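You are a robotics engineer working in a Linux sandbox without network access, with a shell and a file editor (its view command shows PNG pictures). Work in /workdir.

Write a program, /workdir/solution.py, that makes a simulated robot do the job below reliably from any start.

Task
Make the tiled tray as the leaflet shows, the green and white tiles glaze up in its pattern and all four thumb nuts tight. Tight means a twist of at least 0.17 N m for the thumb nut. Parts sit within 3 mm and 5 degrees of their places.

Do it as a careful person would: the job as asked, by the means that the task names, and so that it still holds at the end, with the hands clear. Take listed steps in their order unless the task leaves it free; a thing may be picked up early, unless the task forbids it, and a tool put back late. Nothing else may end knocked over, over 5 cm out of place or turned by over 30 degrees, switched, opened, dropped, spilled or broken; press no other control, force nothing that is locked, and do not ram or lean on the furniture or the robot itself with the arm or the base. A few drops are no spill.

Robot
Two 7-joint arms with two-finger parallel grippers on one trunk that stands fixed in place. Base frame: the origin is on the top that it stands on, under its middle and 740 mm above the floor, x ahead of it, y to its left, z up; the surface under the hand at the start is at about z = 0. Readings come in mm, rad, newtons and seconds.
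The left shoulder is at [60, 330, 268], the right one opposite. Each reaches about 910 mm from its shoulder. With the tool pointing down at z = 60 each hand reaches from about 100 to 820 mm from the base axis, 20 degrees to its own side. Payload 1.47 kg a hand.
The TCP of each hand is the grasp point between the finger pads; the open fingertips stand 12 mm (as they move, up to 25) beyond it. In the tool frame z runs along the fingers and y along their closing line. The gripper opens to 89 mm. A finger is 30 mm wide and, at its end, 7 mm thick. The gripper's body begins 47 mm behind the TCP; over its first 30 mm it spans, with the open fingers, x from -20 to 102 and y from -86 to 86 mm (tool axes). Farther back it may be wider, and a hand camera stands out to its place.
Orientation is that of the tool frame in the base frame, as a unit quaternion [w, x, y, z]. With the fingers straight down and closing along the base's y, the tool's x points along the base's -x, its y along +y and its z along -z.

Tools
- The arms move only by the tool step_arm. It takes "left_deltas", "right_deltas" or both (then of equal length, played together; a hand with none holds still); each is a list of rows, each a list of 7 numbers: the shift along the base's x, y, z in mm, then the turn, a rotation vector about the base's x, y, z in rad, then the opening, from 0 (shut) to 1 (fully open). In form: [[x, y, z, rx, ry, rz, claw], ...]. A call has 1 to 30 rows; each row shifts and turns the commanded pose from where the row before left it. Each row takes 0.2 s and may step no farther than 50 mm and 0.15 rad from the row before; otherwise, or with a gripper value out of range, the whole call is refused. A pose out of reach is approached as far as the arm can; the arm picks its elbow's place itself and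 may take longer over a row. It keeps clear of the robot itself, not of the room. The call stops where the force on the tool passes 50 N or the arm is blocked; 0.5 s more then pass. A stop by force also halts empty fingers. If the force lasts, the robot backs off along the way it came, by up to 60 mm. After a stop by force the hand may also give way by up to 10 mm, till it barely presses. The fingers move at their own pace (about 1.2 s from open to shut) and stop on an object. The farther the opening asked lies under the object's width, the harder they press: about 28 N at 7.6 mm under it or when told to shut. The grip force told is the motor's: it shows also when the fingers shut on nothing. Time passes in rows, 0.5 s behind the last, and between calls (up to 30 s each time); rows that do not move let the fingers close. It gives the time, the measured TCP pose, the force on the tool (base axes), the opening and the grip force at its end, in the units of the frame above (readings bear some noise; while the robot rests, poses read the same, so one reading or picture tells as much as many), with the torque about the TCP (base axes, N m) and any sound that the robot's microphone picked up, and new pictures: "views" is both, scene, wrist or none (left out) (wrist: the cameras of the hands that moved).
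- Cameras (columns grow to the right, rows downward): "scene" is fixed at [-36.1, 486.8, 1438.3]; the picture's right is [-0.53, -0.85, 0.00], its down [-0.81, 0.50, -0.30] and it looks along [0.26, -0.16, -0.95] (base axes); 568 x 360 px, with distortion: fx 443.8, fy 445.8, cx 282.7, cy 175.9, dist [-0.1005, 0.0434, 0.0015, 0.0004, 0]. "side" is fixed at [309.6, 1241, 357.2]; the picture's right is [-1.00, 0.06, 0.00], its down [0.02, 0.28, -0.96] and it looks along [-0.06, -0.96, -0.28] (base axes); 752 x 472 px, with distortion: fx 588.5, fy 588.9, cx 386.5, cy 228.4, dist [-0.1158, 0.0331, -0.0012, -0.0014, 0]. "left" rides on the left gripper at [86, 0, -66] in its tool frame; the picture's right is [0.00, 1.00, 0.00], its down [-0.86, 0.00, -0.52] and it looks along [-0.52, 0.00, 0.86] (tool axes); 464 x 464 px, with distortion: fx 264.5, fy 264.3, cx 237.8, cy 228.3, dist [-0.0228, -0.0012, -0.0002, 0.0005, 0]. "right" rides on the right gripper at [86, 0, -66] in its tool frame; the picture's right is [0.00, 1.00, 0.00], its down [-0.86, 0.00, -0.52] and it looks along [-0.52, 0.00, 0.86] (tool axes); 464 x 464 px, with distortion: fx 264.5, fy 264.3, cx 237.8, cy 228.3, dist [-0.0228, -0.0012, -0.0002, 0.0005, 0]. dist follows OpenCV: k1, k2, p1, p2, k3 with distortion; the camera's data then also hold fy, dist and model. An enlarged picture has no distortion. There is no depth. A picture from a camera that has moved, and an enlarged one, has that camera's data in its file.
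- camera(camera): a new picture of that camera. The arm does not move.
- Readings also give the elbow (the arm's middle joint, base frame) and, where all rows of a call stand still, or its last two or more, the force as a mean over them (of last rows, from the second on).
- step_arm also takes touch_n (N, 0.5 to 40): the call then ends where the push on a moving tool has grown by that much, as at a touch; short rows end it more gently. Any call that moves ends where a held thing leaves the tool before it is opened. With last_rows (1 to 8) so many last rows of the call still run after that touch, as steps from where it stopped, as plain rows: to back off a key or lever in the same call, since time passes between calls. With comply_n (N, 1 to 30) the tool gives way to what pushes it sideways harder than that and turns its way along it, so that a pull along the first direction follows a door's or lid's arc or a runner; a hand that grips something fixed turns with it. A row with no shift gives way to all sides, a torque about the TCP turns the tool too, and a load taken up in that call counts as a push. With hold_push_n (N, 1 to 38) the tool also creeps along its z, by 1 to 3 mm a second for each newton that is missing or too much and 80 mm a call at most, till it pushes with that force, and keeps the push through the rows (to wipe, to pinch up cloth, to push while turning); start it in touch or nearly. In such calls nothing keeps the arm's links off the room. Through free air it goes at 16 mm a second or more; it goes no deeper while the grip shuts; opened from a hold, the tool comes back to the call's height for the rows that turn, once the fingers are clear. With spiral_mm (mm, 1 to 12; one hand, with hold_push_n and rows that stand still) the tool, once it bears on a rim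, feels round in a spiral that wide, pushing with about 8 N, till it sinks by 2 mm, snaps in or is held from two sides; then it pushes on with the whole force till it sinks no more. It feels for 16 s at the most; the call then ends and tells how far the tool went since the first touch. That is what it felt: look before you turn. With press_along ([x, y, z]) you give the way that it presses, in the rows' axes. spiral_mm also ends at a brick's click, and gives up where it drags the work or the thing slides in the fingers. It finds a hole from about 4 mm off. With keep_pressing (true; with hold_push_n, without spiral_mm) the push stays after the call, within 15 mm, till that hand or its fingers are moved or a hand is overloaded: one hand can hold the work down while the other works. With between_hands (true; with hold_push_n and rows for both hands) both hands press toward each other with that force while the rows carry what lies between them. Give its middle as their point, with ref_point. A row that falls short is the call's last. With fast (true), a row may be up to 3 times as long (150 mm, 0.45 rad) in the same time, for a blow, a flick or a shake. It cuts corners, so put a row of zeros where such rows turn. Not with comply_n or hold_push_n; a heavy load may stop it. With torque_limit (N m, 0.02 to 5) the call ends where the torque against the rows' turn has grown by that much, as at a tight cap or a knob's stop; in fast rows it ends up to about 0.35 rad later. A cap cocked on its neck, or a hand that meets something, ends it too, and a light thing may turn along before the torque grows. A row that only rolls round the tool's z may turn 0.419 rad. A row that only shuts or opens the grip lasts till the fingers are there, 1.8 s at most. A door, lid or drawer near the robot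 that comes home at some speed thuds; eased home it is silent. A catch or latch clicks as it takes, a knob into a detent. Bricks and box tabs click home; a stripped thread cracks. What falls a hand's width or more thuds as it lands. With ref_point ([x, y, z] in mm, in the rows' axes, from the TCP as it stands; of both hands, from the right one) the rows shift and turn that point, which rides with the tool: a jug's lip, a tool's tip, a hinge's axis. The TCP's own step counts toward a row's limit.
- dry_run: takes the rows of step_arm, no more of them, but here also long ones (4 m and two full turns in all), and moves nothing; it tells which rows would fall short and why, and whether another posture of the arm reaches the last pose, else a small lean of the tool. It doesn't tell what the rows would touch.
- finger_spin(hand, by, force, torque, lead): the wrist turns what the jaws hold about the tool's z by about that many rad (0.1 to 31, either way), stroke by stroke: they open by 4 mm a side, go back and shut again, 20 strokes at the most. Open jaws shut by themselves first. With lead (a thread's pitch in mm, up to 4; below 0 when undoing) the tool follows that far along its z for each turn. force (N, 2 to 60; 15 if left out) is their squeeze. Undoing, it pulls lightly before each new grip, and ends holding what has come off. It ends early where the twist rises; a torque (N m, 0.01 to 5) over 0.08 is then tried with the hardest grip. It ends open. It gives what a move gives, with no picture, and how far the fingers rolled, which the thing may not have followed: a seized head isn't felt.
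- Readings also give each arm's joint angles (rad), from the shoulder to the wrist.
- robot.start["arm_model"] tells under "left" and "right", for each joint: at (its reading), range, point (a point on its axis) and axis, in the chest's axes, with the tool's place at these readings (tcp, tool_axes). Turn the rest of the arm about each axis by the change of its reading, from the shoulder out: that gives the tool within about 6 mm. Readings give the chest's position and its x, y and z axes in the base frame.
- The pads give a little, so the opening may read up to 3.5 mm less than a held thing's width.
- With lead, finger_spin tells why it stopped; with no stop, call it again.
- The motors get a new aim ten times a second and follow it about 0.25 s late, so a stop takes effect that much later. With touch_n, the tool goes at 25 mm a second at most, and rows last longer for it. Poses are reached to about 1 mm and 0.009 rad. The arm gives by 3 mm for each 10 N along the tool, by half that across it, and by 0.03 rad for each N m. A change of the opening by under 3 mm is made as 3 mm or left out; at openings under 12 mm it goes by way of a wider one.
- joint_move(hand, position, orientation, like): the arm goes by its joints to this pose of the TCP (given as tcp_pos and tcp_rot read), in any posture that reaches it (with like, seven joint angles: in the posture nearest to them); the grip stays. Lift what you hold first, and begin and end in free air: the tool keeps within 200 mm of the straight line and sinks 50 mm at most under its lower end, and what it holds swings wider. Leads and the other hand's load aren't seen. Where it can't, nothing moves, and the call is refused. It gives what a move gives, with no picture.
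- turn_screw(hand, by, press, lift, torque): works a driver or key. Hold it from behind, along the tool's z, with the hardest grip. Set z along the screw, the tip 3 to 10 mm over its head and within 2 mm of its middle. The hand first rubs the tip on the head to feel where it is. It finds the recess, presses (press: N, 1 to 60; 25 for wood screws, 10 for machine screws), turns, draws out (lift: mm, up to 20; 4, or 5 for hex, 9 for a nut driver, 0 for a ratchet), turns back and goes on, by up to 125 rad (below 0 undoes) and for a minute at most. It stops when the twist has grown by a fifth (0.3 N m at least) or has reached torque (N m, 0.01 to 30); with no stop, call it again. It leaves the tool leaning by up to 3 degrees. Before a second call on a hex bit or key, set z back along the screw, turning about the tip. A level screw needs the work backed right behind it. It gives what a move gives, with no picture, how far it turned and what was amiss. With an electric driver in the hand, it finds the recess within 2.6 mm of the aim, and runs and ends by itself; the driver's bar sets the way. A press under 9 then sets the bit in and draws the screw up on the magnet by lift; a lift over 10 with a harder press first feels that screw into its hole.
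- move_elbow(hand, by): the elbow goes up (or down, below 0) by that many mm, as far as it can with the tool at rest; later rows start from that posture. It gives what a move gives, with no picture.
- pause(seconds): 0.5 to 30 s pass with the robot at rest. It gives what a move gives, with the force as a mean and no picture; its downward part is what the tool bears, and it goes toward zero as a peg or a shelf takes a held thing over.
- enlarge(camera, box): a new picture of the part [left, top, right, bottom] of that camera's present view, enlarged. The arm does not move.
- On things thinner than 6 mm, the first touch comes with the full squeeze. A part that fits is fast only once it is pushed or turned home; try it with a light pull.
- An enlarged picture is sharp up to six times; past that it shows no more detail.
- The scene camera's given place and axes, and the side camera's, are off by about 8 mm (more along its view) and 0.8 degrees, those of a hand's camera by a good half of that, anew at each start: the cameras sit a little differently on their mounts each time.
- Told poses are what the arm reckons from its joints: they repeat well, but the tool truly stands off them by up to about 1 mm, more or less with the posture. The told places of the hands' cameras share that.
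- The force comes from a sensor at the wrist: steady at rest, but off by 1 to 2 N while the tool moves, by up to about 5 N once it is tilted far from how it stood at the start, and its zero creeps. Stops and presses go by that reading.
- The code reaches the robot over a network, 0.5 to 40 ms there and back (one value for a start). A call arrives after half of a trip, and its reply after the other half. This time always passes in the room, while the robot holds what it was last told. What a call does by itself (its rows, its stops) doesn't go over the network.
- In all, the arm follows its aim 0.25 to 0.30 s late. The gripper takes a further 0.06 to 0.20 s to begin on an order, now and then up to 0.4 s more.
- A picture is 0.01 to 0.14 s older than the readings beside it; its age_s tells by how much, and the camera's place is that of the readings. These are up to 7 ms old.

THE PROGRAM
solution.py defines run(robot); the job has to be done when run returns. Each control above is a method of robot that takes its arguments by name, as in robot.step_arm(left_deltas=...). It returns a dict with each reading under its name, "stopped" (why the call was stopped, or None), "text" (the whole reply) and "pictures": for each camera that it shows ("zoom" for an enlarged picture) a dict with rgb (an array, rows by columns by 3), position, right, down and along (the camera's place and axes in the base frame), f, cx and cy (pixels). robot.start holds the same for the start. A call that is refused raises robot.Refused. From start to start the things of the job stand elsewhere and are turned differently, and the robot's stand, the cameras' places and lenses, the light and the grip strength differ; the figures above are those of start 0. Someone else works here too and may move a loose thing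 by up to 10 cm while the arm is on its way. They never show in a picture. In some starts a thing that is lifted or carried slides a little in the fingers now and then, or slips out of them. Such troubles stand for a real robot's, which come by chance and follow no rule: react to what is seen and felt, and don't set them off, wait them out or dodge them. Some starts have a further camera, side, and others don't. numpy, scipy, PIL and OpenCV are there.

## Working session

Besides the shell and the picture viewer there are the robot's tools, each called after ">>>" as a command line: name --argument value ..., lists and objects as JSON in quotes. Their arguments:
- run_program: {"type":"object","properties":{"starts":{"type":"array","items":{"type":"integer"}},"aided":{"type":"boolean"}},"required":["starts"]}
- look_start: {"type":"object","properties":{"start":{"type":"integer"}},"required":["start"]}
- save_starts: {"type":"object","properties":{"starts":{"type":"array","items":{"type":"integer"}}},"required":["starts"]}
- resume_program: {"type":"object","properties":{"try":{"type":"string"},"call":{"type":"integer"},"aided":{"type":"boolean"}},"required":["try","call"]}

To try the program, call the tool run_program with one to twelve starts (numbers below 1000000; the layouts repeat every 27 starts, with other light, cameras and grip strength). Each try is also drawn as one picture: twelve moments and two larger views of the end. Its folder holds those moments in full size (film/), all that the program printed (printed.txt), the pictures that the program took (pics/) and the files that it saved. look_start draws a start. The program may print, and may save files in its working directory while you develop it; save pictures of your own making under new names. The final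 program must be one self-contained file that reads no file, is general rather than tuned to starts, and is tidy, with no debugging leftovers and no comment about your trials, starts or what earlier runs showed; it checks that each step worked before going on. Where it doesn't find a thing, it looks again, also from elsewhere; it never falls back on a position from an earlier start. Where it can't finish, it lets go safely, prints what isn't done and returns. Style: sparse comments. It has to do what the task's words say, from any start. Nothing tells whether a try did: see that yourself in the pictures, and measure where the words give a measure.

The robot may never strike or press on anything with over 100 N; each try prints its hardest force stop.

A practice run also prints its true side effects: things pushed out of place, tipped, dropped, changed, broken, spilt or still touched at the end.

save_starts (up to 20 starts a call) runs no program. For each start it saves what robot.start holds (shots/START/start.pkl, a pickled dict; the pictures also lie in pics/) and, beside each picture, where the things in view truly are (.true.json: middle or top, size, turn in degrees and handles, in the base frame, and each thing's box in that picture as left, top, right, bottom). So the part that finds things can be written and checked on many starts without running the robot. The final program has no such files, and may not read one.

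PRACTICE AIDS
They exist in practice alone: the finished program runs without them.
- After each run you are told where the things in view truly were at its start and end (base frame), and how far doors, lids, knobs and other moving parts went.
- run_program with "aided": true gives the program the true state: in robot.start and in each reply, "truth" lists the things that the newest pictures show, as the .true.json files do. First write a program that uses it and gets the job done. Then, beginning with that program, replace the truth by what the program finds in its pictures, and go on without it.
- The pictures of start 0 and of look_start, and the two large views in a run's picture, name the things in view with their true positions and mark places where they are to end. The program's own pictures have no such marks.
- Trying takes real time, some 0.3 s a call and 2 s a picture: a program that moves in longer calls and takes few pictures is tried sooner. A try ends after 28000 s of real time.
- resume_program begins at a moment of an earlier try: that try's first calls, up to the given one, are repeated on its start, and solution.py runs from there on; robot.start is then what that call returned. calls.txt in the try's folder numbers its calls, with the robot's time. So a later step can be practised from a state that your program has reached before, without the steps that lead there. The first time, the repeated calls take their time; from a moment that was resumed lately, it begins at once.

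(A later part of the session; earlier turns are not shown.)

```bash
cd /workdir && cat src/c_bench.py; cat dev/build.sh dev/wrap.py dev/full.py dev/quick.py dev/ed.py
```

```text
# ---------------------------------------------------------------- what is known of the table

VOXEL, CELL, HEADROOM = 20, 10, 265
CORNER = np.array([-400, -1100, 30])


class Bench:
    """The parts, the table's top as last seen, and the space that the cameras have seen to be empty."""

    def __init__(self):
        self.voxels = np.mgrid[-400:1201:VOXEL, -1100:1101:VOXEL, 30:311:VOXEL].transpose(1, 2, 3, 0)
        self.cells = np.mgrid[-400:1201:CELL, -1100:1101:CELL, 8:9].transpose(1, 2, 3, 0)[:, :, 0]
        self.empty = np.zeros(self.voxels.shape[:3], bool)
        self.depth = np.zeros(self.voxels.shape[:3])
        self.seen = np.full(self.cells.shape[:2], UNSEEN, np.uint8)
        self.top = np.zeros(self.cells.shape[:2], bool)
        self.unsearched = np.ones(self.cells.shape[:2])
        self.board, self.placed, self.loose, self.last_loss = None, {}, [], None

    @property
    def tray(self):
        return [self.board, *self.placed.values()] if self.board else []

    @property
    def parts(self):
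        return self.tray + self.loose

    def known(self, kind):
        return [p for p in self.parts if p.kind == kind]

    def lying(self, kind):
        return [p for p in self.loose if p.kind == kind]

    def chart(self, view, margin=8):
        """Enters what the view shows; space is empty where the table or a known part shows behind it."""
        clear = cv2.morphologyEx((view.labels == TABLE).astype(np.uint8), cv2.MORPH_OPEN, np.ones((5, 5)))
        labels, slant = view.label_at(self.cells), norm((self.cells - view.eye)[..., :2], axis=-1) / view.eye[2]
        hidden = (wider_than(labels == WHITE, 80) | wider_than(labels != TABLE, 150)) & ~np.isin(labels, (TABLE, PLY))
        np.copyto(self.seen, labels, where=(labels != UNSEEN) & ~hidden & (slant < np.where(self.seen == UNSEEN, 2.2, 1.2)))
        regions, _ = ndimage.label(ndimage.binary_opening(self.seen == TABLE, np.ones((4, 4))))
        large = (np.bincount(regions.ravel()) > 80)[regions] & (regions > 0)
        if large.any():
            hull = cv2.convexHull(np.argwhere(large | self.top)[:, ::-1].astype(np.int32))
            self.top = cv2.fillConvexPoly(np.zeros_like(self.seen), hull, 1) > 0

        clear |= view.covered(self.parts, margin)
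        clear = cv2.morphologyEx(clear, cv2.MORPH_CLOSE, np.ones((11, 11))) * (view.labels != UNSEEN)
        self.empty |= view.label(view.project(self.voxels), clear) > 0
        empty = (self.empty | (self.voxels[..., 2] > HEADROOM)) & self.top[::2, ::2, None]
        self.depth = VOXEL * np.where(empty, 0.5 - ndimage.distance_transform_edt(empty),
                                      ndimage.distance_transform_edt(~empty) - 0.5)

    def hazard(self, points):
        """How deep the points lie in space that isn't known to be empty; below zero if they stay out."""
        return ndimage.map_coordinates(self.depth, ((points - CORNER) / VOXEL).T, order=1, mode='nearest').T

    def room(self, keep_off):
        """For each cell, how far the table is bare round it."""
        bare = (self.seen == TABLE) & self.top
        for part in [*self.parts, *keep_off]:
            bare[bare] = part.distance(self.cells[bare]) > (35 if part.kind == 'board' else 5)
        return CELL * ndimage.distance_transform_edt(bare)

    @staticmethod
    def read(chart, points):
        return ndimage.map_coordinates(chart, ((points - CORNER)[:, :2] / CELL).T, order=1)

    def settle(self, part):
        """Sets a level part down on the table, on a rest or on the part that it lies on."""
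        footprint = part.points(12) * [1, 1, 0]
        below = [p for p in self.parts if p is not part and p.distance(footprint + [0, 0, p.centre[2]]).min() < 0]
        levels = [0] + ([p.T[2, 3] + p.size[2] for p in below] or [REST_TOP * part.is_tile])
        height = max(part.T[2, 3] + 1.5 * part.is_tile, 0)
        level = min(levels, key=lambda z: abs(z - height))
        if abs(level - height) < 4 + 2 * part.is_tile and tilt_of(part.T) * part.size[0] < 7.5:
            part.T = pose(*part.T[:2, 3], level, yaw_of(part.T))

    def refit(self, view, part):
        """Measures a loose part anew, or drops it if it is gone; True if the view shows it about where it was."""
        others = [p for p in self.parts if p is not part]
        trial, colour = Part(part.kind, part.T), colour_match(view, part, others)[0]
        result = fit_lying(view, trial, others)
        fitted = result.support > 0.7 and result.spread < 2 and colour_match(view, trial, others)[0] > 0.7
        if fitted and part.toppled is None:
            part.T = trial.T
        if not fitted and result.share > 0.5 and colour < 0.35:
            self.loose.remove(part)
        return fitted or (part.trust == EXAMINED and colour > 0.6)

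    def refresh(self, view, wanted=None):
        """Brings the loose parts up to date; gives those that the view has shown clearly."""
        far = [p for p in self.loose if p is not wanted
               and (view.label_at(p.centre) == UNSEEN or norm((p.centre - view.eye)[:2]) > 1.1 * view.eye[2])]
        sure = [p for p in list(self.loose) if p not in far and self.refit(view, p)]
        for part in discover(view, self.tray + sure + far):
            self.loose = [p for p in self.loose if p in sure or p.distance(part.points(10)).min() > 0] + [part]
            sure.append(part)
        return sure

    def rummage(self, views, kind, near, radius, decoys=()):
        """A rough guess at a fallen part round that point, from colour that no known part accounts for."""
        material, size, images = MATERIAL[kind], size_of(kind), []
        worth = np.full(UNSEEN + 1, -1.0)
        worth[[WOOD, PLY, BRASS]] = {BRASS: (0.2, 0, 1), WOOD: (1, -0.5, 1)}.get(material, -1)
        worth[[material, UNSEEN]] = 1, 0
        for view in views:
            known = view.covered([p for p in [*self.parts, *decoys] if p.material == material], 2)
            images.append(np.minimum(worth[view.labels], 1 - 0.9 * known))
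        matches, yaws = [], np.arange(0, PI, PI if material == BRASS else 14 / size[0])
        for z in (8, 18, 28, 38, 48) if len(views) > 1 else (18,):
            grid = plane(near, radius, 3, z)
            image = np.mean([view.label(view.project(grid), image) for view, image in zip(views, images)], 0)
            inside = np.where(self.hazard(plane(near, radius, 3, 90)) < 10, image, -1)
            matches.append(match(grid, inside, -1.5 * (image - 0.2).clip(0), kind, yaws, 16))
        score, T = best(matches)
        return score, Part(kind, T @ pose(z=-0.6 * size[2]))

    def clutter_round(self, views, part):
        """Points of the tile rests near the part."""
        grid = plane(part.centre, int(part.size[0] / 2 + 40), 4, REST_TOP - 1)
        labels = np.array([view.label(view.project(grid), np.where(view.covered(self.parts, 3), UNSEEN, view.labels))
                           for view in views])
        return grid[np.isin(labels, (WOOD, PLY)).any(0) & (labels != TABLE).all(0)]

    def is_heaped(self, part):
        """Whether the part lies on the tray or on another part."""
        return clearance(part.points(8) - [0, 0, 5], [p for p in self.parts if p.centre[2] < part.centre[2] - 3]) < -1.5

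    def confirm(self, view, part):
        """Whether the view shows a part of the tray about where it should be; a tile's place is taken from it."""
        others = [p for p in self.parts if p is not part]
        for reach in (3, 12) if part.is_tile else (3,):
            trial = Part(part.kind, part.T)
            trial.inlaid = part.is_tile
            result = fit([view], [trial], others, flat(0.3), reach)
            if result.support > 0.6 and colour_match(view, trial, others)[0] > 0.6:
                if not part.is_tile:
                    return True
                if result.spread < 1:
                    part.T = pose(*trial.T[:2, 3], BOARD_TOP, yaw_of(trial.T))
                    return True
        return False

    def forget(self, part):
        """Gives the part up for lost, and marks its surroundings as the place to look for it."""
        self.loose = [p for p in self.loose if p is not part]
        self.placed = {step: p for step, p in self.placed.items() if p is not part}
        distance = norm((self.cells - part.centre)[..., :2], axis=-1)
        self.seen[distance < 60], self.unsearched[distance < 300], self.last_loss = part.material, 1, part.centre

    def track(self, view, play=2, support=0.65, share=0):
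        """Measures the board with its rails anew; False if too little of their edges is about where it was."""
        frame = [p for p in self.tray if p.material in (PLY, WOOD)]
        trial, freedom = [Part(p.kind, p.T) for p in frame], play * np.array([1, 1, 0.5, 0.001, 0.001, 0.005])
        result = fit([view], trial, [p for p in self.parts if p not in frame], freedom, play + 1)
        if result.support < support or result.spread > 3 or result.share < share:
            return False
        self.move_tray(pose(*trial[0].T[:2, 3], 0, yaw_of(trial[0].T)))
        return True

    def find_tray(self, view, near):
        """Matches the tray's rectangle of colour round that point, then fits it to its edges."""
        grid, before = plane(near, 320, 5, BOARD_TOP), self.board.T
        labels = view.label(view.project(grid), np.where(view.covered(view.loads, 2), UNSEEN, view.labels))
        image = np.isin(labels, [WOOD] + [p.material for p in self.tray]).astype(float) - (labels == TABLE)
        _, T = match(grid, image, -0.4 * image, 'board', yaw_of(before) + np.arange(-15, 15) * PI / 30, 20)
        self.move_tray(raised(T, -BOARD_TOP))
        if self.track(view, 20, 0.6, 0.35):
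            return True
        self.move_tray(before)
        return False

    def move_tray(self, T):
        motion = T @ inv(self.board.T)
        for part in self.tray:
            part.T = motion @ part.T

    def lead(self, kinds):
        """The most promising place to look for parts of those kinds, and how often it has been searched."""
        open_cells = self.top.copy()
        for part in self.parts if 'board' not in kinds else []:
            open_cells[open_cells] = part.distance(self.cells[open_cells]) > 20
        promise = [ndimage.gaussian_filter((8 * likeness(self.seen, MATERIAL[kind]) ** 2 + 0.3 * (self.seen != TABLE))
                                           * open_cells, np.sqrt(size_of(kind)[1]) / 3) for kind in kinds]
        cell = (np.max(promise, 0) * self.unsearched).argmax()
        point, searched = self.cells.reshape(-1, 3)[cell], round(-np.log(self.unsearched.flat[cell]))
        self.unsearched[norm(self.cells - point, axis=-1) < 100] /= np.e
        return point, searched


def wider_than(mask, width):
    """The regions of a mask of cells that are at least that wide."""
    core = ndimage.distance_transform_edt(mask) > width / 2 / CELL
    return core.any() & (ndimage.distance_transform_edt(~core) < width / 2 / CELL + 2)


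def clearance(points, parts):
    middle = points.mean(0)
    radius = norm(points - middle, axis=1).max() + 60
    return min([p.distance(points).min() for p in parts if norm(p.centre - middle) < radius + norm(p.size) / 2] + [60])
#!/bin/bash
cd /workdir; cat src/[a-z]_*.py > dev/sol.py; python3 -m py_compile dev/sol.py || exit 1
if [ "$1" = final ]; then cp dev/sol.py solution.py; else cat dev/sol.py dev/wrap.py "$@" > solution.py; fi; python3 -m py_compile solution.py


import pickle, traceback, sys, os, zlib, base64
np.set_printoptions(precision=1, suppress=True, linewidth=220)
DEV = dict(skip_tighten=False, steps=None, out='out.txt')
class Spy:
    def __init__(s, robot):
        s.r, s.start, s.Refused, s.rec, s.clock, s.truth, s.snaps = robot, robot.start, robot.Refused, [], 0, None, {}
        s.states = {}
        if DEV.get('state'): s.start = {**s.start, **DEV['state']['start']}
    def __getattr__(s, name):
        def call(**k):
            try: r = getattr(s.r, name)(**k)
            except s.Refused as e:
                s.rec.append((name, k, str(e))); P('REFUSED', name, str(e)[:300]); raise
            s.rec.append((name, k, r)); s.clock = r.get('clock', s.clock)
            if name == 'camera': s.truth = r.get('truth')
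            st = r.get('stopped')
            if st and 'as much as was asked' not in st: P('STOP', name, st[:160])
            for key in r:
                if ' hand ' in key or (key == 'sound' and r[key]): P('KEY', key, r[key])
            return r
        return call
DEPTH = [0]
def P(*a): print('%4d %4.0f' % (len(SPY.rec), SPY.clock), ' ' * DEPTH[0], *a, file=OUT, flush=True)
def fT(T):
    e = np.degrees([yaw_of(T), tilt_of(T)])
    return '(%.1f,%.1f,%.1f|%.1f%s)' % (*T[:3, 3], e[0], ' t%.1f' % e[1] if e[1] > .3 else '')
def F(a):
    if isinstance(a, Arm): return a.name[0].upper()
    if isinstance(a, Part): return ''.join(w[0] for w in a.kind.split()) + fT(a.T)
    if isinstance(a, Step): return 'S%d' % STEPS.index(a)
    if isinstance(a, View): return 'view'
    if isinstance(a, np.ndarray) and a.shape == (4, 4): return fT(a)
    if isinstance(a, (list, tuple)): return '[' + ' '.join(F(x) for x in (a if len(a) < 5 else a[-1:])) + ']'
    if isinstance(a, float): return '%.2f' % a
    return str(a)[:40]
def trace(cls, name, before=True, after=False, extra=None):
    f = getattr(cls, name)
    def g(self, *a, **k):
        if before: P(name, *map(F, a), *[F(v) for v in k.values()])
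        DEPTH[0] += 1; del FITS[:]
        try: r = f(self, *a, **k)
        except Mishap as e:
            if not getattr(e, 'told', 0): P('MISHAP', e); e.told = 1; MISHAPS.append('%d:%s' % (len(SPY.rec), e))
            raise
        finally: DEPTH[0] -= 1
        if after: P(name, *([] if before else map(F, a[:2])), '->', F(r), extra(self, *a) if extra else '')
        return r
    setattr(cls, name, g)
FITS, MISHAPS = [], []
_fit = fit
def fit(*a):
    r = _fit(*a); FITS.append('%.2f/%.2f/%.2f' % r[:3]); return r
_fm = fit_mount
def fit_mount(*a):
    E, s = _fm(*a); P('mount', difference(np.eye(4), E) * [1, 1, 1, 1000, 1000, 1000], '%.2f' % s, F(a[1]), err(a[1])); return E, s
def err(p):
    T = [t for t in SPY.truth or [] if t['name'].endswith(p.kind)]
    if not T: return ''
    t = min(T, key=lambda t: norm(t['centre'] - p.centre)); d = p.centre - t['centre']
    return 'err%s%s%s' % (d[:2] if p.kind == 'board' else d, '' if 'nut' in p.kind else '%.1f' % wrap(np.degrees(yaw_of(p.T)) - t['yaw'], 180), ' TILT%d' % t['tilt'] if t['tilt'] else '')
_look = Arm.look
def look(arm):
    v = _look(arm); b = JOB.bench
    SPY.snaps[len(SPY.rec)] = dict(name=arm.name, error=arm.error, mount=arm.mount, opening=float(arm.reading('opening')), table=arm.table,
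        load=arm.load and (arm.load.kind, arm.load.T), tray=[(p.kind, p.T) for p in b.tray], loose=[(p.kind, p.T) for p in b.loose])
    return v
Arm.look = look
_init = Assembly.__init__
def init(self, robot):
    global JOB
    _init(self, robot); JOB = self
    if DEV.get('state'): restore(self, DEV['state'])
def state(j):
    b = j.bench; pp = lambda p: (p.kind, p.T)
    return zlib.compress(pickle.dumps(dict(arms=[dict(error=a.error, mount=a.mount, table=a.table, gap=a.gap, calibrated=True) for a in j.arms],
        bench=dict(empty=b.empty, depth=b.depth.astype(np.float32), seen=b.seen, top=b.top, unsearched=b.unsearched), board=pp(b.board),
        start={'arm_model': SPY.start['arm_model'], 'pictures': {h: {k: v for k, v in SPY.start['pictures'][h].items() if k != 'rgb'} for h in ('left', 'right')}},
        placed={STEPS.index(s): pp(p) for s, p in b.placed.items()}, loose=[pp(p) for p in b.loose], tight=[STEPS.index(s) for s in j.tight])))
def restore(j, s):
    b = j.bench; vars(b).update(s['bench']); b.board = Part(*s['board']); b.loose = [Part(*p) for p in s['loose']]
    b.placed = {STEPS[i]: Part(*p) for i, p in s['placed'].items()}; j.tight = {STEPS[i] for i in s['tight']}
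    for a, d in zip(j.arms, s['arms']): vars(a).update(d)
    j.survey = lambda: None
    for p in b.loose: p.trust = SURVEYED
_build = Assembly.build
def build(j, steps):
    if DEV.get('state') and len(steps) <= len(DEV['state']['placed']): return
    if len(MISHAPS) > DEV.get('cap', 99): raise RuntimeError('cap')
    SPY.states[len(SPY.rec)] = state(j); P('BUILD', len(steps) - 1); return _build(j, steps)
Assembly.build = build
Assembly.__init__ = init
_refresh = Bench.refresh
def refresh(b, view, *a):
    old = list(b.loose); r = _refresh(b, view, *a)
    for p in old:
        if p not in b.loose: P('- gone', F(p), err(p))
    for p in b.loose:
        if p not in old: P('+ new', F(p), err(p))
    return r
Bench.refresh = refresh
_route = Rig.route
def route(j, arm, T):
    r = _route(j, arm, T); b = arm.outfit(); k = [j.risk(arm, t, b) for t in r[::-2]]; p = arm.polar(T)
    P('go', F(arm), fT(T), 'r%.0f roll%.1f rows%d risk %.2f max %.2f q35 %s elb %.0f' % (p[0], p[3], len(r), k[0], max(k), arm.reading('joint angles')[[2, 4]], norm(arm.reading('elbow') - arm.joints(arm.T)[1]))); return r
Rig.route = route
def hand(a, *_): return 'F%s %s open%.1f' % (a.reading('contact_force'), 'dev%s' % (difference(_[0], a.T)[[0, 1, 5]] * [1, 1, 1000]) if _ and np.ndim(_[0]) else '', a.reading('opening'))
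for n in 'pick set_aside move_aside drag put_in tighten inspect relocate_tray calibrate find_board free_hands'.split(): trace(Assembly, n)
trace(Arm, 'touch', False, True, hand); trace(Arm, 'spin', False, True, hand)
trace(Arm, 'unwind', False, True, lambda a: '%s %s' % (a.reading('joint angles'), fT(a.T))); trace(Arm, 'circle')
trace(Assembly, 'gauge_load', False, True, lambda j, a: '%s grasp%s %s' % (FITS, fT(DOWN @ a.grasp), err(a.load)))
trace(Assembly, 'start_thread', False, True, lambda j, a, *_: hand(a))
trace(Bench, 'track', False, True, lambda b, *_: '%s %s %s' % (FITS, F(b.board), err(b.board)))
trace(Bench, 'confirm', False, True, lambda b, v, p: '%s rel%s %s' % (FITS, fT(inv(b.board.T) @ p.T), err(p)))
trace(Bench, 'forget'); trace(Assembly, "loosen"); trace(Assembly, "shove"); trace(Assembly, 'examine', True, True, lambda j, g: 'clutter %d' % len(j.bench.loose[-1].clutter) if j.bench.loose else '')
trace(Bench, 'rummage', False, True)
_adopt = Assembly.adopt
def adopt(j, s):
    r = _adopt(j, s)
    if r: P('ADOPT', F(s), F(j.bench.placed[s]))
    return r
Assembly.adopt = adopt
_rec = recognise
def recognise(*a):
    s, p = _rec(*a); P('RECOG %.2f' % s, F(p), p.toppled, err(p)); return s, p
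_tighten = Assembly.tighten
def tighten(j, step, *a):
    if DEV['skip_tighten'] and STEPS.index(step) not in DEV.get('but', ()): j.tight.add(step)
    else: return _tighten(j, step, *a)
Assembly.tighten = tighten
_run = run
def run(robot):
    global SPY, OUT
    SPY, OUT, t = Spy(robot), open(DEV['out'], 'w'), time.time()
    if DEV['steps']: del STEPS[DEV['steps']:]
    try: _run(SPY)
    except Exception:
        P(traceback.format_exc()); print(traceback.format_exc()[-250:])
    finally:
        if DEV['out'] == 'out.txt': pickle.dump((SPY.start, SPY.rec, SPY.snaps), open('rec.pkl', 'wb')); pickle.dump(SPY.states, open('states.pkl', 'wb'))
        print('sim %.0f real %.0f cpu %.0f placed %d tight %d' % (SPY.clock, time.time() - t, time.process_time(), len(JOB.bench.placed), len(JOB.tight)), ' | '.join(m.replace('the ', '') for m in MISHAPS)[:300])
DEV.update(cap=14)
DEV.update(skip_tighten=True, but=(10,), cap=6)
import re
class Ed:
    def __init__(s,f): s.f=f if '/' in f else __import__('glob').glob(f'/workdir/src/{f}_*.py')[0]; s.t=open(s.f).read()
    def r(s,a,b):
        assert s.t.count(a)==1,(s.f,s.t.count(a),a); s.t=s.t.replace(a,b); return s
    def d(s,name,new=''):
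        """replace a def or class by name"""
        m=list(re.finditer(r'^( *)(?:@.*\n *)?(?:def|class) %s\b.*\n(?:(?:\1 +.*)?\n)*?(?=\n*(?:\Z| {0,4}\S))'%name,s.t,re.M))
        assert len(m)==1,(name,len(m)); a=m[0].start(); ind=len(m[0].group(1)); L=s.t[a:].split('\n'); i=2 if L[0].strip().startswith('@') else 1
        while i<len(L) and (not L[i].strip() or len(L[i])-len(L[i].lstrip())>ind): i+=1
        j=i
        while not L[j-1].strip(): j-=1
        s.t=s.t[:a]+(new.strip('\n')+'\n'+'\n'.join(L[j:]) if new else '\n'.join(L[i:])); return s
    def w(s): open(s.f,'w').write(s.t if s.t.endswith('\n') else s.t+'\n')
```

```bash
cd /workdir && cat src/a_vision.py
```

```text
"""Assembles the tiled tray: long rails, white tiles, green tiles, short rails, thumb nuts.

Lengths are in mm, angles in rad, poses are 4x4 matrices in the base frame.
A part's frame has x along its length and its origin in the middle of its underside.
"""
import itertools
import time
from collections import namedtuple
from functools import lru_cache

import cv2
import numpy as np
from numpy.linalg import inv, norm
from scipy import ndimage
from scipy.spatial.distance import cdist
from scipy.spatial.transform import Rotation

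PI = np.pi
RING = np.array([[np.cos(a), np.sin(a), 0] for a in np.arange(48) * PI / 24])

# ---------------------------------------------------------------- the kit

BOARD_TOP, RAIL_TOP, STUD_TOP, REST_TOP = 10, 30, 37, 12
STUDS = [(u, v) for u in (-111, 111) for v in (-86, 86)]
NUT_RADIUS, NUT_HEIGHT, NUT_BORE, COLLAR_RADIUS, COLLAR_HEIGHT = 10.8, 16, 3.1, 6.5, 4
BOXES = {
    'board': [(-120, -95, 0, 120, 95, BOARD_TOP)]
             + [(u - 3, v - 3, 0, u + 3, v + 3, STUD_TOP) for u, v in STUDS],
    'long rail': [(-120, -9, 0, 120, 9, 10), (-101.5, -9, 0, 101.5, 9, 20)],
    'short rail': [(-95, -9, 10, 95, 9, 20), (-76.5, -9, 0, 76.5, 9, 20)],
    'white tile': [(-50, -24.5, 0, 50, 24.5, 9)],
    'green tile': [(-50, -24.5, 0, 50, 24.5, 9)],
    'thumb nut': [(-11, -6, 0, 11, 6, NUT_HEIGHT), (-6, -11, 0, 6, 11, NUT_HEIGHT)],
}
KIT = {'long rail': 2, 'short rail': 2, 'white tile': 2, 'green tile': 4, 'thumb nut': 4}
FINGERTIPS = {'long rail': 6, 'short rail': 11, 'white tile': 2, 'green tile': 2, 'thumb nut': 6}
GLIMPSED, SURVEYED, EXAMINED = range(3)
OTHER, TABLE, PLY, WOOD, BRASS, GREEN, WHITE, UNSEEN = range(8)
MATERIAL = {'board': PLY, 'long rail': WOOD, 'short rail': WOOD,
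            'white tile': WHITE, 'green tile': GREEN, 'thumb nut': BRASS}
ROUNDING = {PLY: 0.6, WOOD: 0.6, WHITE: 1.2, GREEN: 1.2, BRASS: 1.3}


# ---------------------------------------------------------------- geometry

def pose(x=0.0, y=0.0, z=0.0, yaw=0.0):
    c, s = np.cos(yaw), np.sin(yaw)
    return np.array([[c, -s, 0, x], [s, c, 0, y], [0, 0, 1, z], [0, 0, 0, 1.0]])


def twist(six):
    T = np.eye(4)
    T[:3, :3] = cv2.Rodrigues(np.array(six[3:6], float))[0]
    T[:3, 3] = six[:3]
    return T


def tipped(about_x=0.0, about_y=0.0):
    return twist([0, 0, 0, about_x, 0, 0]) @ twist([0, 0, 0, 0, about_y, 0])


def apply(T, points):
    return np.asarray(points, float) @ T[:3, :3].T + T[:3, 3]


def yaw_of(T):
    return np.arctan2(-T[0, 1], T[1, 1])


def wrap(angle, period=2 * PI):
    return (angle + period / 2) % period - period / 2


def unit(vectors):
    return vectors / np.maximum(norm(vectors, axis=-1, keepdims=True), 1e-9)


def cheapest(options):
    return min(options, key=lambda option: option[0])


def best(options):
    return max(options, key=lambda option: option[0])


def difference(a, b):
    """Shift and rotation vector, in base axes, that lead from pose a to pose b."""
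    turn = Rotation.from_matrix(b[:3, :3] @ a[:3, :3].T).as_rotvec()
    return np.r_[b[:3, 3] - a[:3, 3], turn]


def apart(a, b):
    return norm(difference(a, b) * [1, 1, 1, 100, 100, 100])


def advanced(T, six):
    out = twist(six)
    out[:3, :3] = out[:3, :3] @ T[:3, :3]
    out[:3, 3] += T[:3, 3]
    return out


def box_points(boxes, step):
    """Points that fill the boxes, their corners included."""
    grids = [np.meshgrid(*[np.linspace(b[i], b[i + 3], int((b[i + 3] - b[i]) / step) + 2) for i in range(3)])
             for b in boxes]
    return np.vstack([np.stack(grid, -1).reshape(-1, 3) for grid in grids])


def tip_reach(opening):
    """How far the fingertips stand beyond the TCP; the fingers swing on links."""
    return np.sqrt(55 ** 2 - (opening / 2 - 8.9) ** 2) - 29.6


def finger_boxes(opening):
    y, z = opening / 2, tip_reach(opening)
    one = [(-15, y, z - 8, 15, y + 7, z), (-16, y, z - 42, 16, y + 13, z - 8),
           (-19, y + 2, z - 60, 19, y + 27, z - 38), (-19, min(y + 2, 14), -72, 19, y + 42, z - 54)]
    return np.array(one + [(a, -e, c, d, -b, f) for a, b, c, d, e, f in one])


def box_distance(boxes, points):
    """Signed distance of points from a body made of boxes."""
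    d = np.maximum(boxes[:, :3] - points[..., None, :], points[..., None, :] - boxes[:, 3:])
    return (norm(np.maximum(d, 0), axis=-1) + np.minimum(d.max(-1), 0)).min(-1)


class Part:
    """A part that has toppled is kept as an upright one in its place, with toppled as its true z axis."""

    def __init__(self, kind, T):
        self.kind, self.T, self.material, self.is_tile = kind, T, MATERIAL[kind], 'tile' in kind
        self.trust, self.inlaid, self.toppled, self.clutter = GLIMPSED, False, None, np.zeros((0, 3))
        self.boxes = np.array(BOXES[kind], float)
        self.body = self.boxes[:1] if kind == 'board' else self.boxes
        self.size = self.body[:, 3:].max(0) - self.body[:, :3].min(0)

    @property
    def centre(self):
        return apply(self.T, [0, 0, self.size[2] / 2])

    @property
    def top(self):
        return apply(self.T, box_points(self.boxes, 1000))[:, 2].max() + 12 * (self.toppled is not None)

    def points(self, step):
        return apply(self.T, box_points(self.body, step))

    def distance(self, points):
        return box_distance(self.boxes, apply(inv(self.T), points))

    def hit(self, eye, points):
        """Where the rays from the eye enter the part: 1 at the points, inf for a miss."""
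        back = inv(self.T)
        origin = apply(back, eye)
        ray = (apply(back, points) - origin)[:, None] + 1e-9
        a, b = (self.boxes[:, :3] - origin) / ray, (self.boxes[:, 3:] - origin) / ray
        near, far = np.minimum(a, b).max(-1), np.maximum(a, b).min(-1)
        return np.where(near < far, near, np.inf).min(-1)

    def outline(self, eye):
        """Points of the silhouette (of an inlaid tile, of its top) in the part's frame, with tangents and normals."""
        eye, r = apply(inv(self.T), eye), ROUNDING[self.material]
        rows = []
        if self.material == BRASS:
            for radius, z, side in ((COLLAR_RADIUS, 0, -1), (NUT_RADIUS, COLLAR_HEIGHT, -1), (NUT_RADIUS, NUT_HEIGHT, 1)):
                p = RING * (radius - r) + [0, 0, z - side * r]
                on = (((eye - p) * RING).sum(1) > 0) != (side * (eye[2] - z) > 0)
                if radius < NUT_RADIUS:
                    on &= norm((p * (eye[2] - COLLAR_HEIGHT) + eye * COLLAR_HEIGHT)[:, :2], axis=1) > NUT_RADIUS * abs(eye[2])
                rows.append(np.c_[p, np.cross([0, 0, 1], RING), RING + [0, 0, side]][on])
            for out, z in itertools.product(unit(np.cross([[0, 0, 1], [0, 0, -1]], eye)), range(7, 14)):
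                rows.append(np.r_[out[:2] * (NUT_RADIUS - r), z, 0, 0, 1, out])
        else:
            for box, (a, b, c) in itertools.product(self.body, ((0, 1, 2), (1, 0, 2), (2, 0, 1))):
                ends, n = {-1: box[:3] + r, 1: box[3:] - r}, int(5 + (box[a + 3] - box[a]) / 5)
                for sb, sc in itertools.product((-1, 1), repeat=2):
                    faces_b, faces_c = sb * (eye[b] - ends[sb][b]) > 0, sc * (eye[c] - ends[sc][c]) > 0
                    if (faces_c and c == 2) if self.inlaid else faces_b != faces_c:
                        edge = np.zeros((n, 9))
                        edge[:, a] = np.linspace(ends[-1][a] + 1.5, ends[1][a] - 1.5, n)
                        edge[:, [b, c, 3 + a, 6 + b, 6 + c]] = ends[sb][b], ends[sc][c], 1, sb, sc * (not faces_c)
                        rows.append(edge[1::3] if a == 2 else edge)
        p, tangent, away = np.split(np.vstack(rows), 3, axis=1)
        out = unit(np.cross(tangent, p - eye))
        out *= np.sign((out * away).sum(1, keepdims=True))
        return p + r * out, tangent, out


def size_of(kind):
    return Part(kind, pose()).size


def bore_outline(top):
    return RING[::2] * NUT_BORE + [0, 0, NUT_HEIGHT * top], np.cross([0, 0, 1], RING[::2]), -RING[::2]


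# ---------------------------------------------------------------- pictures

def chroma(rgb):
    """Log ratios red to green and green to blue, and log brightness."""
    log = np.log(rgb + 8)
    return np.stack([log[..., 0] - log[..., 1], log[..., 1] - log[..., 2], log[..., 1]], -1)


def table_colour(colours, last):
    a, b, light = np.moveaxis(colours, -1, 0)
    if last is None:
        pink = (a > 0.08) & (a < 0.45) & (abs(b) < 0.2) & (a - b > 0.05)
    else:
        pink = np.hypot(a - last[0], b - last[1]) < 0.08
    pink &= light > 4.2
    if pink.mean() > 0.08:
        return np.median(colours[pink], 0)
    return np.array([0.23, 0.03, 5.0]) if last is None else last


def materials(colours):
    """The material of each pixel, from its colour relative to the table's."""
    a, b, light = np.moveaxis(colours, -1, 0)
    return np.select(
        [(a < -0.33) & (b > 0.02),
         (b > 0.57) | ((b > 0.46) & (a < -0.02)),
         (b > 0.13) & (a < 0.3) & (a > 0.22 * b - 0.07),
         (b > 0.13) & (a < 0.3),
         (a < -0.125) & (light > -0.25),
         (abs(a) < 0.125) & (b > -0.13) & (light > -1.1)],
        [GREEN, BRASS, WOOD, PLY, WHITE, TABLE], OTHER).astype(np.uint8)


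def camera_pose(picture):
    u, _, v = np.linalg.svd(np.array([picture[k] for k in ('right', 'down', 'along')], float).T)
    T = pose(*picture['position'])
    T[:3, :3] = u @ v
    return T


class View:
    def __init__(self, picture, error=np.eye(4), table=None):
        self.told = camera_pose(picture)
        self.T = self.told @ error
        self.focal = np.array([picture['f'], picture.get('fy', picture['f'])])
        self.middle = np.array([picture['cx'], picture['cy']]) - 0.5
        self.lens = picture.get('dist', np.zeros(5))
        self.rgb = cv2.GaussianBlur(np.asarray(picture['rgb'], np.float32), (0, 0), 0.6)
        colours = chroma(self.rgb)
        self.table = table_colour(colours, table)
        self.labels = materials(colours - self.table)
        self.labels[[0, 1, -2, -1]] = self.labels[:, [0, 1, -2, -1]] = UNSEEN
        self.tool, self.loads = None, []

    @property
    def eye(self):
        return self.T[:3, 3]

    def paint(self, image, T, boxes, value):
        corners = self.project(apply(T, box_points(boxes, 1000)))
        cv2.fillConvexPoly(image, cv2.convexHull(corners.round().astype(np.int32)), value)

    def hide_fingers(self, opening, margin):
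        for box in finger_boxes(opening):
            self.paint(self.labels, self.tool, [box + np.repeat([-margin, margin], 3)], UNSEEN)

    def project(self, points):
        q = (np.asarray(points) - self.eye) @ self.T[:3, :3]
        depth = np.maximum(q[..., 2], 1.0)
        x, y = q[..., 0] / depth, q[..., 1] / depth
        r2 = np.minimum(x * x + y * y, 2.5)
        k1, k2, p1, p2, k3 = self.lens
        gain = 1 + r2 * (k1 + r2 * (k2 + r2 * k3)) + 2 * (p1 * y.clip(-2, 2) + p2 * x.clip(-2, 2))
        return np.stack([x * gain + p2 * r2, y * gain + p1 * r2], -1) * self.focal + self.middle

    def label(self, pixels, image=None):
        at = np.rint(np.clip(pixels, 0, np.array(self.labels.shape[::-1]) - 1)).astype(int)
        return (self.labels if image is None else image)[at[..., 1], at[..., 0]]

    def label_at(self, points):
        return self.label(self.project(points))

    def covered(self, parts, margin):
        """The pixels that show one of the parts, taken that much wider."""
        mask = np.zeros_like(self.labels)
        for part in parts:
            self.paint(mask, part.T, part.boxes + np.array([-1, -1, 0, 1, 1, 0]) * margin, 1)
        return mask


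def likeness(labels, material):
    """1 where the labels show that material, less for those that it is mistaken for."""
    table = np.zeros(UNSEEN + 1)
    table[material] = 1
    for other, value in {BRASS: {WOOD: 0.8, PLY: 0.75}, WOOD: {BRASS: 0.8, PLY: 0.4},
                         PLY: {WOOD: 0.6, BRASS: 0.6, WHITE: 0.5}, GREEN: {WHITE: 0.3}}.get(material, {}).items():
        table[other] = value
    return table[labels]


# ---------------------------------------------------------------- fitting shapes to edges

Edges = namedtuple('Edges', 'view points pixels normals found weights tangents share')
Fit = namedtuple('Fit', 'support share spread agreement')


def find_edges(view, part, others, reach):
    """Looks across the part's visible silhouette, reach mm to either side, for its edge."""
    local, tangent, out = part.outline(view.eye)
    rim = len(local)
    facing = unit(view.eye - part.centre) @ part.T[:3, 2]
    if part.material == BRASS and reach < 4 and norm(part.centre - view.eye) < 230 and abs(facing) > 0.55:
        local, tangent, out = (np.vstack(pair) for pair in zip((local, tangent, out), bore_outline(facing > 0)))
    points, beside = apply(part.T, local), apply(part.T, local + 0.9 * out)
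    pixels = view.project(points)
    along = unit(view.project(apply(part.T, local + 0.2 * tangent)) - pixels)
    normals = np.c_[-along[:, 1], along[:, 0]]
    scale = ((view.project(beside) - pixels) * normals).sum(1) / 0.9
    normals *= np.sign(scale)[:, None]
    visible = (view.label(pixels + 3 * normals) != UNSEEN) & (view.label(pixels - 3 * normals) != UNSEEN)
    outermost = np.isinf(part.hit(view.eye, beside)) | (part.material == BRASS)
    real = outermost | part.inlaid
    for other in others:
        if other is not part:
            visible &= other.hit(view.eye, 2 * points - beside) > 0.997
            if other.material == part.material:
                visible &= (other.hit(view.eye, beside) > 1.25) & (other.distance(points) > 4.5)
    keep = visible & real
    points, pixels, along, normals = points[keep], pixels[keep], along[keep], normals[keep]
    share = keep.sum() / max(real.sum(), 1)
    if not keep.any():
        return Edges(view, points, pixels, normals, keep[keep], scale[keep], tangent[keep], share)

    bore = np.flatnonzero(keep) >= rim
    span = np.clip(reach * abs(scale[keep]), 2.5, 60)[:, None]
    offsets = np.arange(-int(2 * span.max()) - 10, int(2 * span.max()) + 11) / 2
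    line = pixels[:, None] + offsets[:, None] * normals[:, None]
    profile = sum(cv2.remap(view.rgb, (line + k * along[:, None]).astype(np.float32), None, cv2.INTER_LINEAR,
                            borderMode=cv2.BORDER_REPLICATE) for k in (-1, 0, 1)) / 3
    labels = view.label(line)
    like = likeness(labels, part.material)
    like[bore] = profile[bore, :, 1] > 0.55 * profile[bore, :, 1].max(1, keepdims=True)
    like = ndimage.uniform_filter1d(like, 7, axis=1)
    inner, outer = like[:, 5:-15], like[:, 15:-5]
    colours = chroma(profile) * [1.5, 1.5, 0.8]
    if part.material == GREEN:  # as dark as the joints between tiles, so only its hue tells it from them
        profile = colours = profile @ [[-0.0125], [0.025], [-0.0125]]
    step = norm(colours[:, 7:-13] - colours[:, 13:-7], axis=2)
    offsets = offsets[10:-10]
    score = step / (step + 0.3) * (0.15 + inner) * (1.15 - outer) * (1 - 0.4 * (offsets / span) ** 2)
    hidden = ndimage.maximum_filter1d(labels, 9, axis=1)[:, 10:-10] == UNSEEN
    score[(abs(offsets) > span) | hidden] = 0
    peak, rows = score.argmax(1), np.arange(len(points))

    window = profile[rows[:, None], peak[:, None] + np.arange(5, 16)]
    slope = np.einsum('ijk,ik->ij', np.diff(window, axis=1), window[:, -1] - window[:, 0]).clip(0) ** 2
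    fine = slope @ (np.arange(10) / 2 - 2.25) / np.maximum(slope.sum(1), 1e-6)
    found = (score[rows, peak] > 0.07) & (step[rows, peak] > 0.1)
    weights = np.where(points[:, 2] > part.centre[2], 1.0, 0.4) * np.where(outermost[keep], 1.0, 0.25)
    return Edges(view, points, pixels + (offsets[peak] + fine)[:, None] * normals, normals,
                 found, weights, tangent[keep], share)


def misfit(edges, motion=np.eye(4)):
    return np.concatenate([((e.view.project(apply(motion, e.points)) - e.pixels) * e.normals).sum(1)
                           for e in edges])


def solve(residual, x, sigma, edges, reach):
    """Robust Gauss-Newton with a prior around zero; gives x and its covariance."""
    trust = np.concatenate([e.found * e.weights for e in edges])
    prior = np.diag(1 / sigma ** 2)
    for scale in np.geomspace(max(2 * reach, 1), max(reach / 4, 0.6), 4):
        r = residual(x)
        jacobian = np.stack([(residual(x + d) - r) / 1e-5 for d in np.eye(len(x)) * 1e-5], 1)
        step = np.zeros(len(x))
        for _ in range(4):
            weighted = jacobian.T * trust / (1 + ((r + jacobian @ step) / (2 * scale)) ** 2) ** 2
            covariance = inv(weighted @ jacobian + prior)
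            step = -covariance @ (weighted @ r + prior @ x)
        x = x + step
    return x, covariance


def reaches(first):
    return [r for r in (24, 12, 6, 3) if r <= first] + [1.2, 1.2]


def fit(views, parts, others, sigma, reach):
    """Moves the parts as one body onto their edges; sigma is its freedom in the first part's axes."""
    frame = parts[0].T @ pose(z=parts[0].size[2] / 2)
    back, before = inv(frame), [p.T for p in parts]
    x, sigma = np.zeros(6), np.array(sigma, float)
    for r in reaches(reach):
        undo = frame @ inv(twist(x)) @ back
        edges = [find_edges(v, p, [*parts, *others, *v.loads], r) for v in views for p in parts]
        x, covariance = solve(lambda y: misfit(edges, frame @ twist(y) @ back @ undo), x, sigma, edges, r)
        for p, T in zip(parts, before):
            p.T = frame @ twist(x) @ back @ T
    slack = np.concatenate([np.maximum(1.3, 0.6 * e.view.focal[0] / norm(e.points - e.view.eye, axis=1))
                            for e in edges])
    off = np.where(np.concatenate([e.found for e in edges]), abs(misfit(edges, frame @ twist(x) @ back @ undo)) / slack, 9)
    tangents = abs(np.vstack([e.tangents for e in edges]))
    groups = [tangents[:, 0] > 0.7, tangents[:, 1] > 0.7] if len(parts) == 1 else [tangents[:, 2] < 0.7]
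    weights = np.concatenate([e.weights for e in edges])
    support = min([np.average(off[g] < 1, weights=weights[g]) for g in groups if g.sum() > 3], default=0.0)
    return Fit(support, np.mean([e.share for e in edges]), np.sqrt(covariance.diagonal()[:2].max()),
               weights @ np.exp(-off ** 2 / 2) / max(weights.sum(), 1))


def fit_mount(views, board):
    """Finds how a hand camera truly sits on its mount, from several views of the board."""
    start, x = board.T, np.zeros(9)
    sigma = np.array([8, 8, 8, 0.012, 0.012, 0.012, 30, 30, 0.2])

    def place(y):
        for v in views:
            v.T = v.told @ twist(y)
        return start @ pose(y[6], y[7], 0, y[8])

    for r in [24] + reaches(24):
        undo = inv(board.T)
        edges = [find_edges(v, board, [], r) for v in views]
        x, _ = solve(lambda y: misfit(edges, place(y) @ undo), x, sigma, edges, r)
        board.T = place(x)
    support = min(np.sum(e.found & (abs(misfit([e], board.T @ undo)) < 1.0)) / max(len(e.found), 30) for e in edges)
    return twist(x), support


def colour_match(view, part, others):
    """How well the part's inside has its colour, and how much of its surroundings is table."""
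    grid = box_points([np.r_[-0.36 * part.size[:2], 0, 0.36 * part.size[:2], 0]], 6)
    points = apply(part.T, grid + [0, 0, part.size[2] * 0.7])
    labels = view.label_at(points)
    seen = labels != UNSEEN
    for other in others:
        if other is not part:
            seen &= other.hit(view.eye, points) > 0.98
    local, _, out = part.outline(view.eye)
    around = view.label_at(apply(part.T, local + 7 * out))
    inside = likeness(labels[seen], part.material).sum() / max(seen.sum(), 1)
    return inside, np.sum(around == TABLE) / max(np.sum(around != UNSEEN), 1)


def flat(z_play=0.5):
    return [15, 15, z_play, 0.002, 0.002, 0.2]


def blobs(view, labels, heights, step=2.0):
    """Rectangles (pose, length, width) round the places that show those labels at all the heights."""
    radius = min(1.5 * view.eye[2], 520)
    axis = np.arange(-radius, radius, step)
    x, y = np.meshgrid(axis + view.eye[0], axis + view.eye[1])
    mask = np.all([np.isin(view.label_at(np.dstack([x, y, 0 * x + z])), labels) for z in heights], 0)
    mask = cv2.morphologyEx(ndimage.binary_fill_holes(mask).astype(np.uint8), cv2.MORPH_OPEN, np.ones((3, 3)))
    for contour in cv2.findContours(mask, cv2.RETR_EXTERNAL, cv2.CHAIN_APPROX_NONE)[0]:
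        (cx, cy), (a, b), angle = cv2.minAreaRect(contour)
        yaw = np.radians(angle if a > b else angle + 90)
        yield pose(x[0, 0] + cx * step, y[0, 0] + cy * step, 0, yaw), (max(a, b) + 1) * step, (min(a, b) + 1) * step


def candidates(view):
    for T, length, width in blobs(view, (WOOD, BRASS), (5, 10, 15)):
        if 150 < length < 275 and 10 < width < 38:
            yield [Part(kind, T) for kind in ('long rail', 'short rail')]
    for T, length, width in blobs(view, (WOOD, BRASS, PLY), (9,)):
        if length < 48 and 16 < width < 32:
            yield [Part('thumb nut', T)]
    for kind in ('white tile', 'green tile'):
        for T, length, width in blobs(view, (MATERIAL[kind],), (REST_TOP + 4, REST_TOP + 8)):
            if 80 < length < 122 and 36 < width < 68:
                yield [Part(kind, T @ pose(z=REST_TOP))]


def fit_lying(view, part, others):
    """Fits a part in the plane that it lies in; a tile's rounded edges make its size a poor guide to its height."""
    before, height = part.T, part.centre[2]
    result = fit([view], [part], others, flat(6 if part.is_tile else 0.5), 6)
    ray = part.centre - view.eye
    part.T = pose(*ray * (height - part.centre[2]) / ray[2]) @ part.T
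    part.T = advanced(before, difference(before, part.T) * [1, 1, 0, 0, 0, 1])
    return result


def discover(view, known):
    """Parts that lie flat in the picture and aren't among the known ones."""
    new = []
    for options in candidates(view):
        if any(p.distance(options[0].centre) < 6 for p in known + new):
            continue
        rated = []
        for part in options:
            result = fit_lying(view, part, known)
            inside, on_table = colour_match(view, part, known)
            ends = view.label_at(apply(part.T, [[side * (part.size[0] / 2 + 4), 0, 9] for side in (-1, 1)]))
            whole = result.share > 0.7 and result.spread < 3 and UNSEEN not in ends
            if whole and result.support > 0.7 and inside > 0.72 and on_table > 0.4:
                rated.append((result.support + inside, part))
        if rated:
            new.append(best(rated)[1])
    return new


def plane(near, radius, step, z):
    return np.mgrid[-radius:radius + 1:step, -radius:radius + 1:step, :1].transpose(1, 2, 3, 0)[:, :, 0] + [*near[:2], z]


def match(grid, inside, outside, kind, yaws, band):
    """The pose on the grid that has the most of one image inside the part and of the other in a band round it."""
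    step = round(grid[1, 0, 0] - grid[0, 0, 0])
    n = int((norm(size_of(kind)[:2]) / 2 + band) / step)
    patch, matches = plane((0, 0), n * step, step, 9.5), []
    for yaw in yaws:
        distance = Part(kind, pose(yaw=yaw)).distance(patch)
        score = sum(cv2.filter2D(image.astype(np.float32), -1, mask / mask.sum(), borderType=cv2.BORDER_CONSTANT)
                    for image, mask in ((inside, distance < 1), (outside, (distance > 3) & (distance < band))))
        row, column = np.unravel_index(score.argmax(), score.shape)
        matches.append((score.max(), pose(*grid[row, column], yaw)))
    return best(matches)


def recognise(views, guess, known):
    """Tries each way in which a fallen part can come to rest; gives the best one's agreement and the part."""
    middle = pose(z=10 if guess.material == BRASS else guess.size[2] / 2)
    if guess.material == BRASS:
        ways = [(pose(yaw=yaw) @ tipped(0, tilt), (0.02 + 0.2 * np.sin(tilt), 0.02))
                for tilt, yaw in [(0, 0), (PI, 0), *itertools.product((0.87, PI / 2), np.arange(8) * PI / 4)]]
    elif guess.material == WOOD:
        ways = [(tipped(roll), (0.02, 0.1)) for roll in np.arange(4) * PI / 2]
    else:
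        ways = [(tipped(*tilt), (0.1, 0.1)) for tilt in [(0, 0), (0.7, 0), (-0.7, 0), *0.25 * RING[::12, :2]]]
    trials = []
    for way, play in ways:
        part = Part(guess.kind, guess.T @ middle @ way @ inv(middle))
        for reach in (12 if part.is_tile else 6, 3):
            result = fit(views, [part], known, [15, 15, 15, *play, 0.1], reach)
        colour = np.median([colour_match(view, part, known)[0] for view in views])
        trials.append((result.agreement - max(0.7 - colour, 0), part))
    return best(trials)


def stand_in(part):
    """Poses a fallen part like an upright one that the fingers would take at the same spot."""
    T, up = part.T, part.T[:3, 2]
    roll, (x, y, z) = np.arctan2(T[2, 1], T[2, 2]), apply(T, [0, 0, 10])
    if part.material == BRASS:
        if up[2] < 0.85:
            part.T, part.toppled = pose(x, y, z - (9 if up[2] > -0.7 else 7), np.arctan2(up[1], up[0])), up
    elif part.material == WOOD:
        part.T = T @ pose(z=10) @ tipped(-roll) @ pose(z=-10)
        if z < 13:
            part.T = pose(x, y, 0, yaw_of(part.T))
        if abs(roll) > PI / 4:
            part.T, part.toppled = part.T @ pose(z=12.7 - FINGERTIPS[part.kind]), up
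    elif abs(roll) > 0.12:
        heel, low_edge = max(min(abs(roll), 0.25), abs(roll) - 0.45), pose(0, -np.copysign(24.5, roll), 9)
        part.T = T @ low_edge @ tipped(np.copysign(heel, roll) - roll) @ inv(low_edge) @ pose(z=11 * heel - 1)
        part.toppled = up
```

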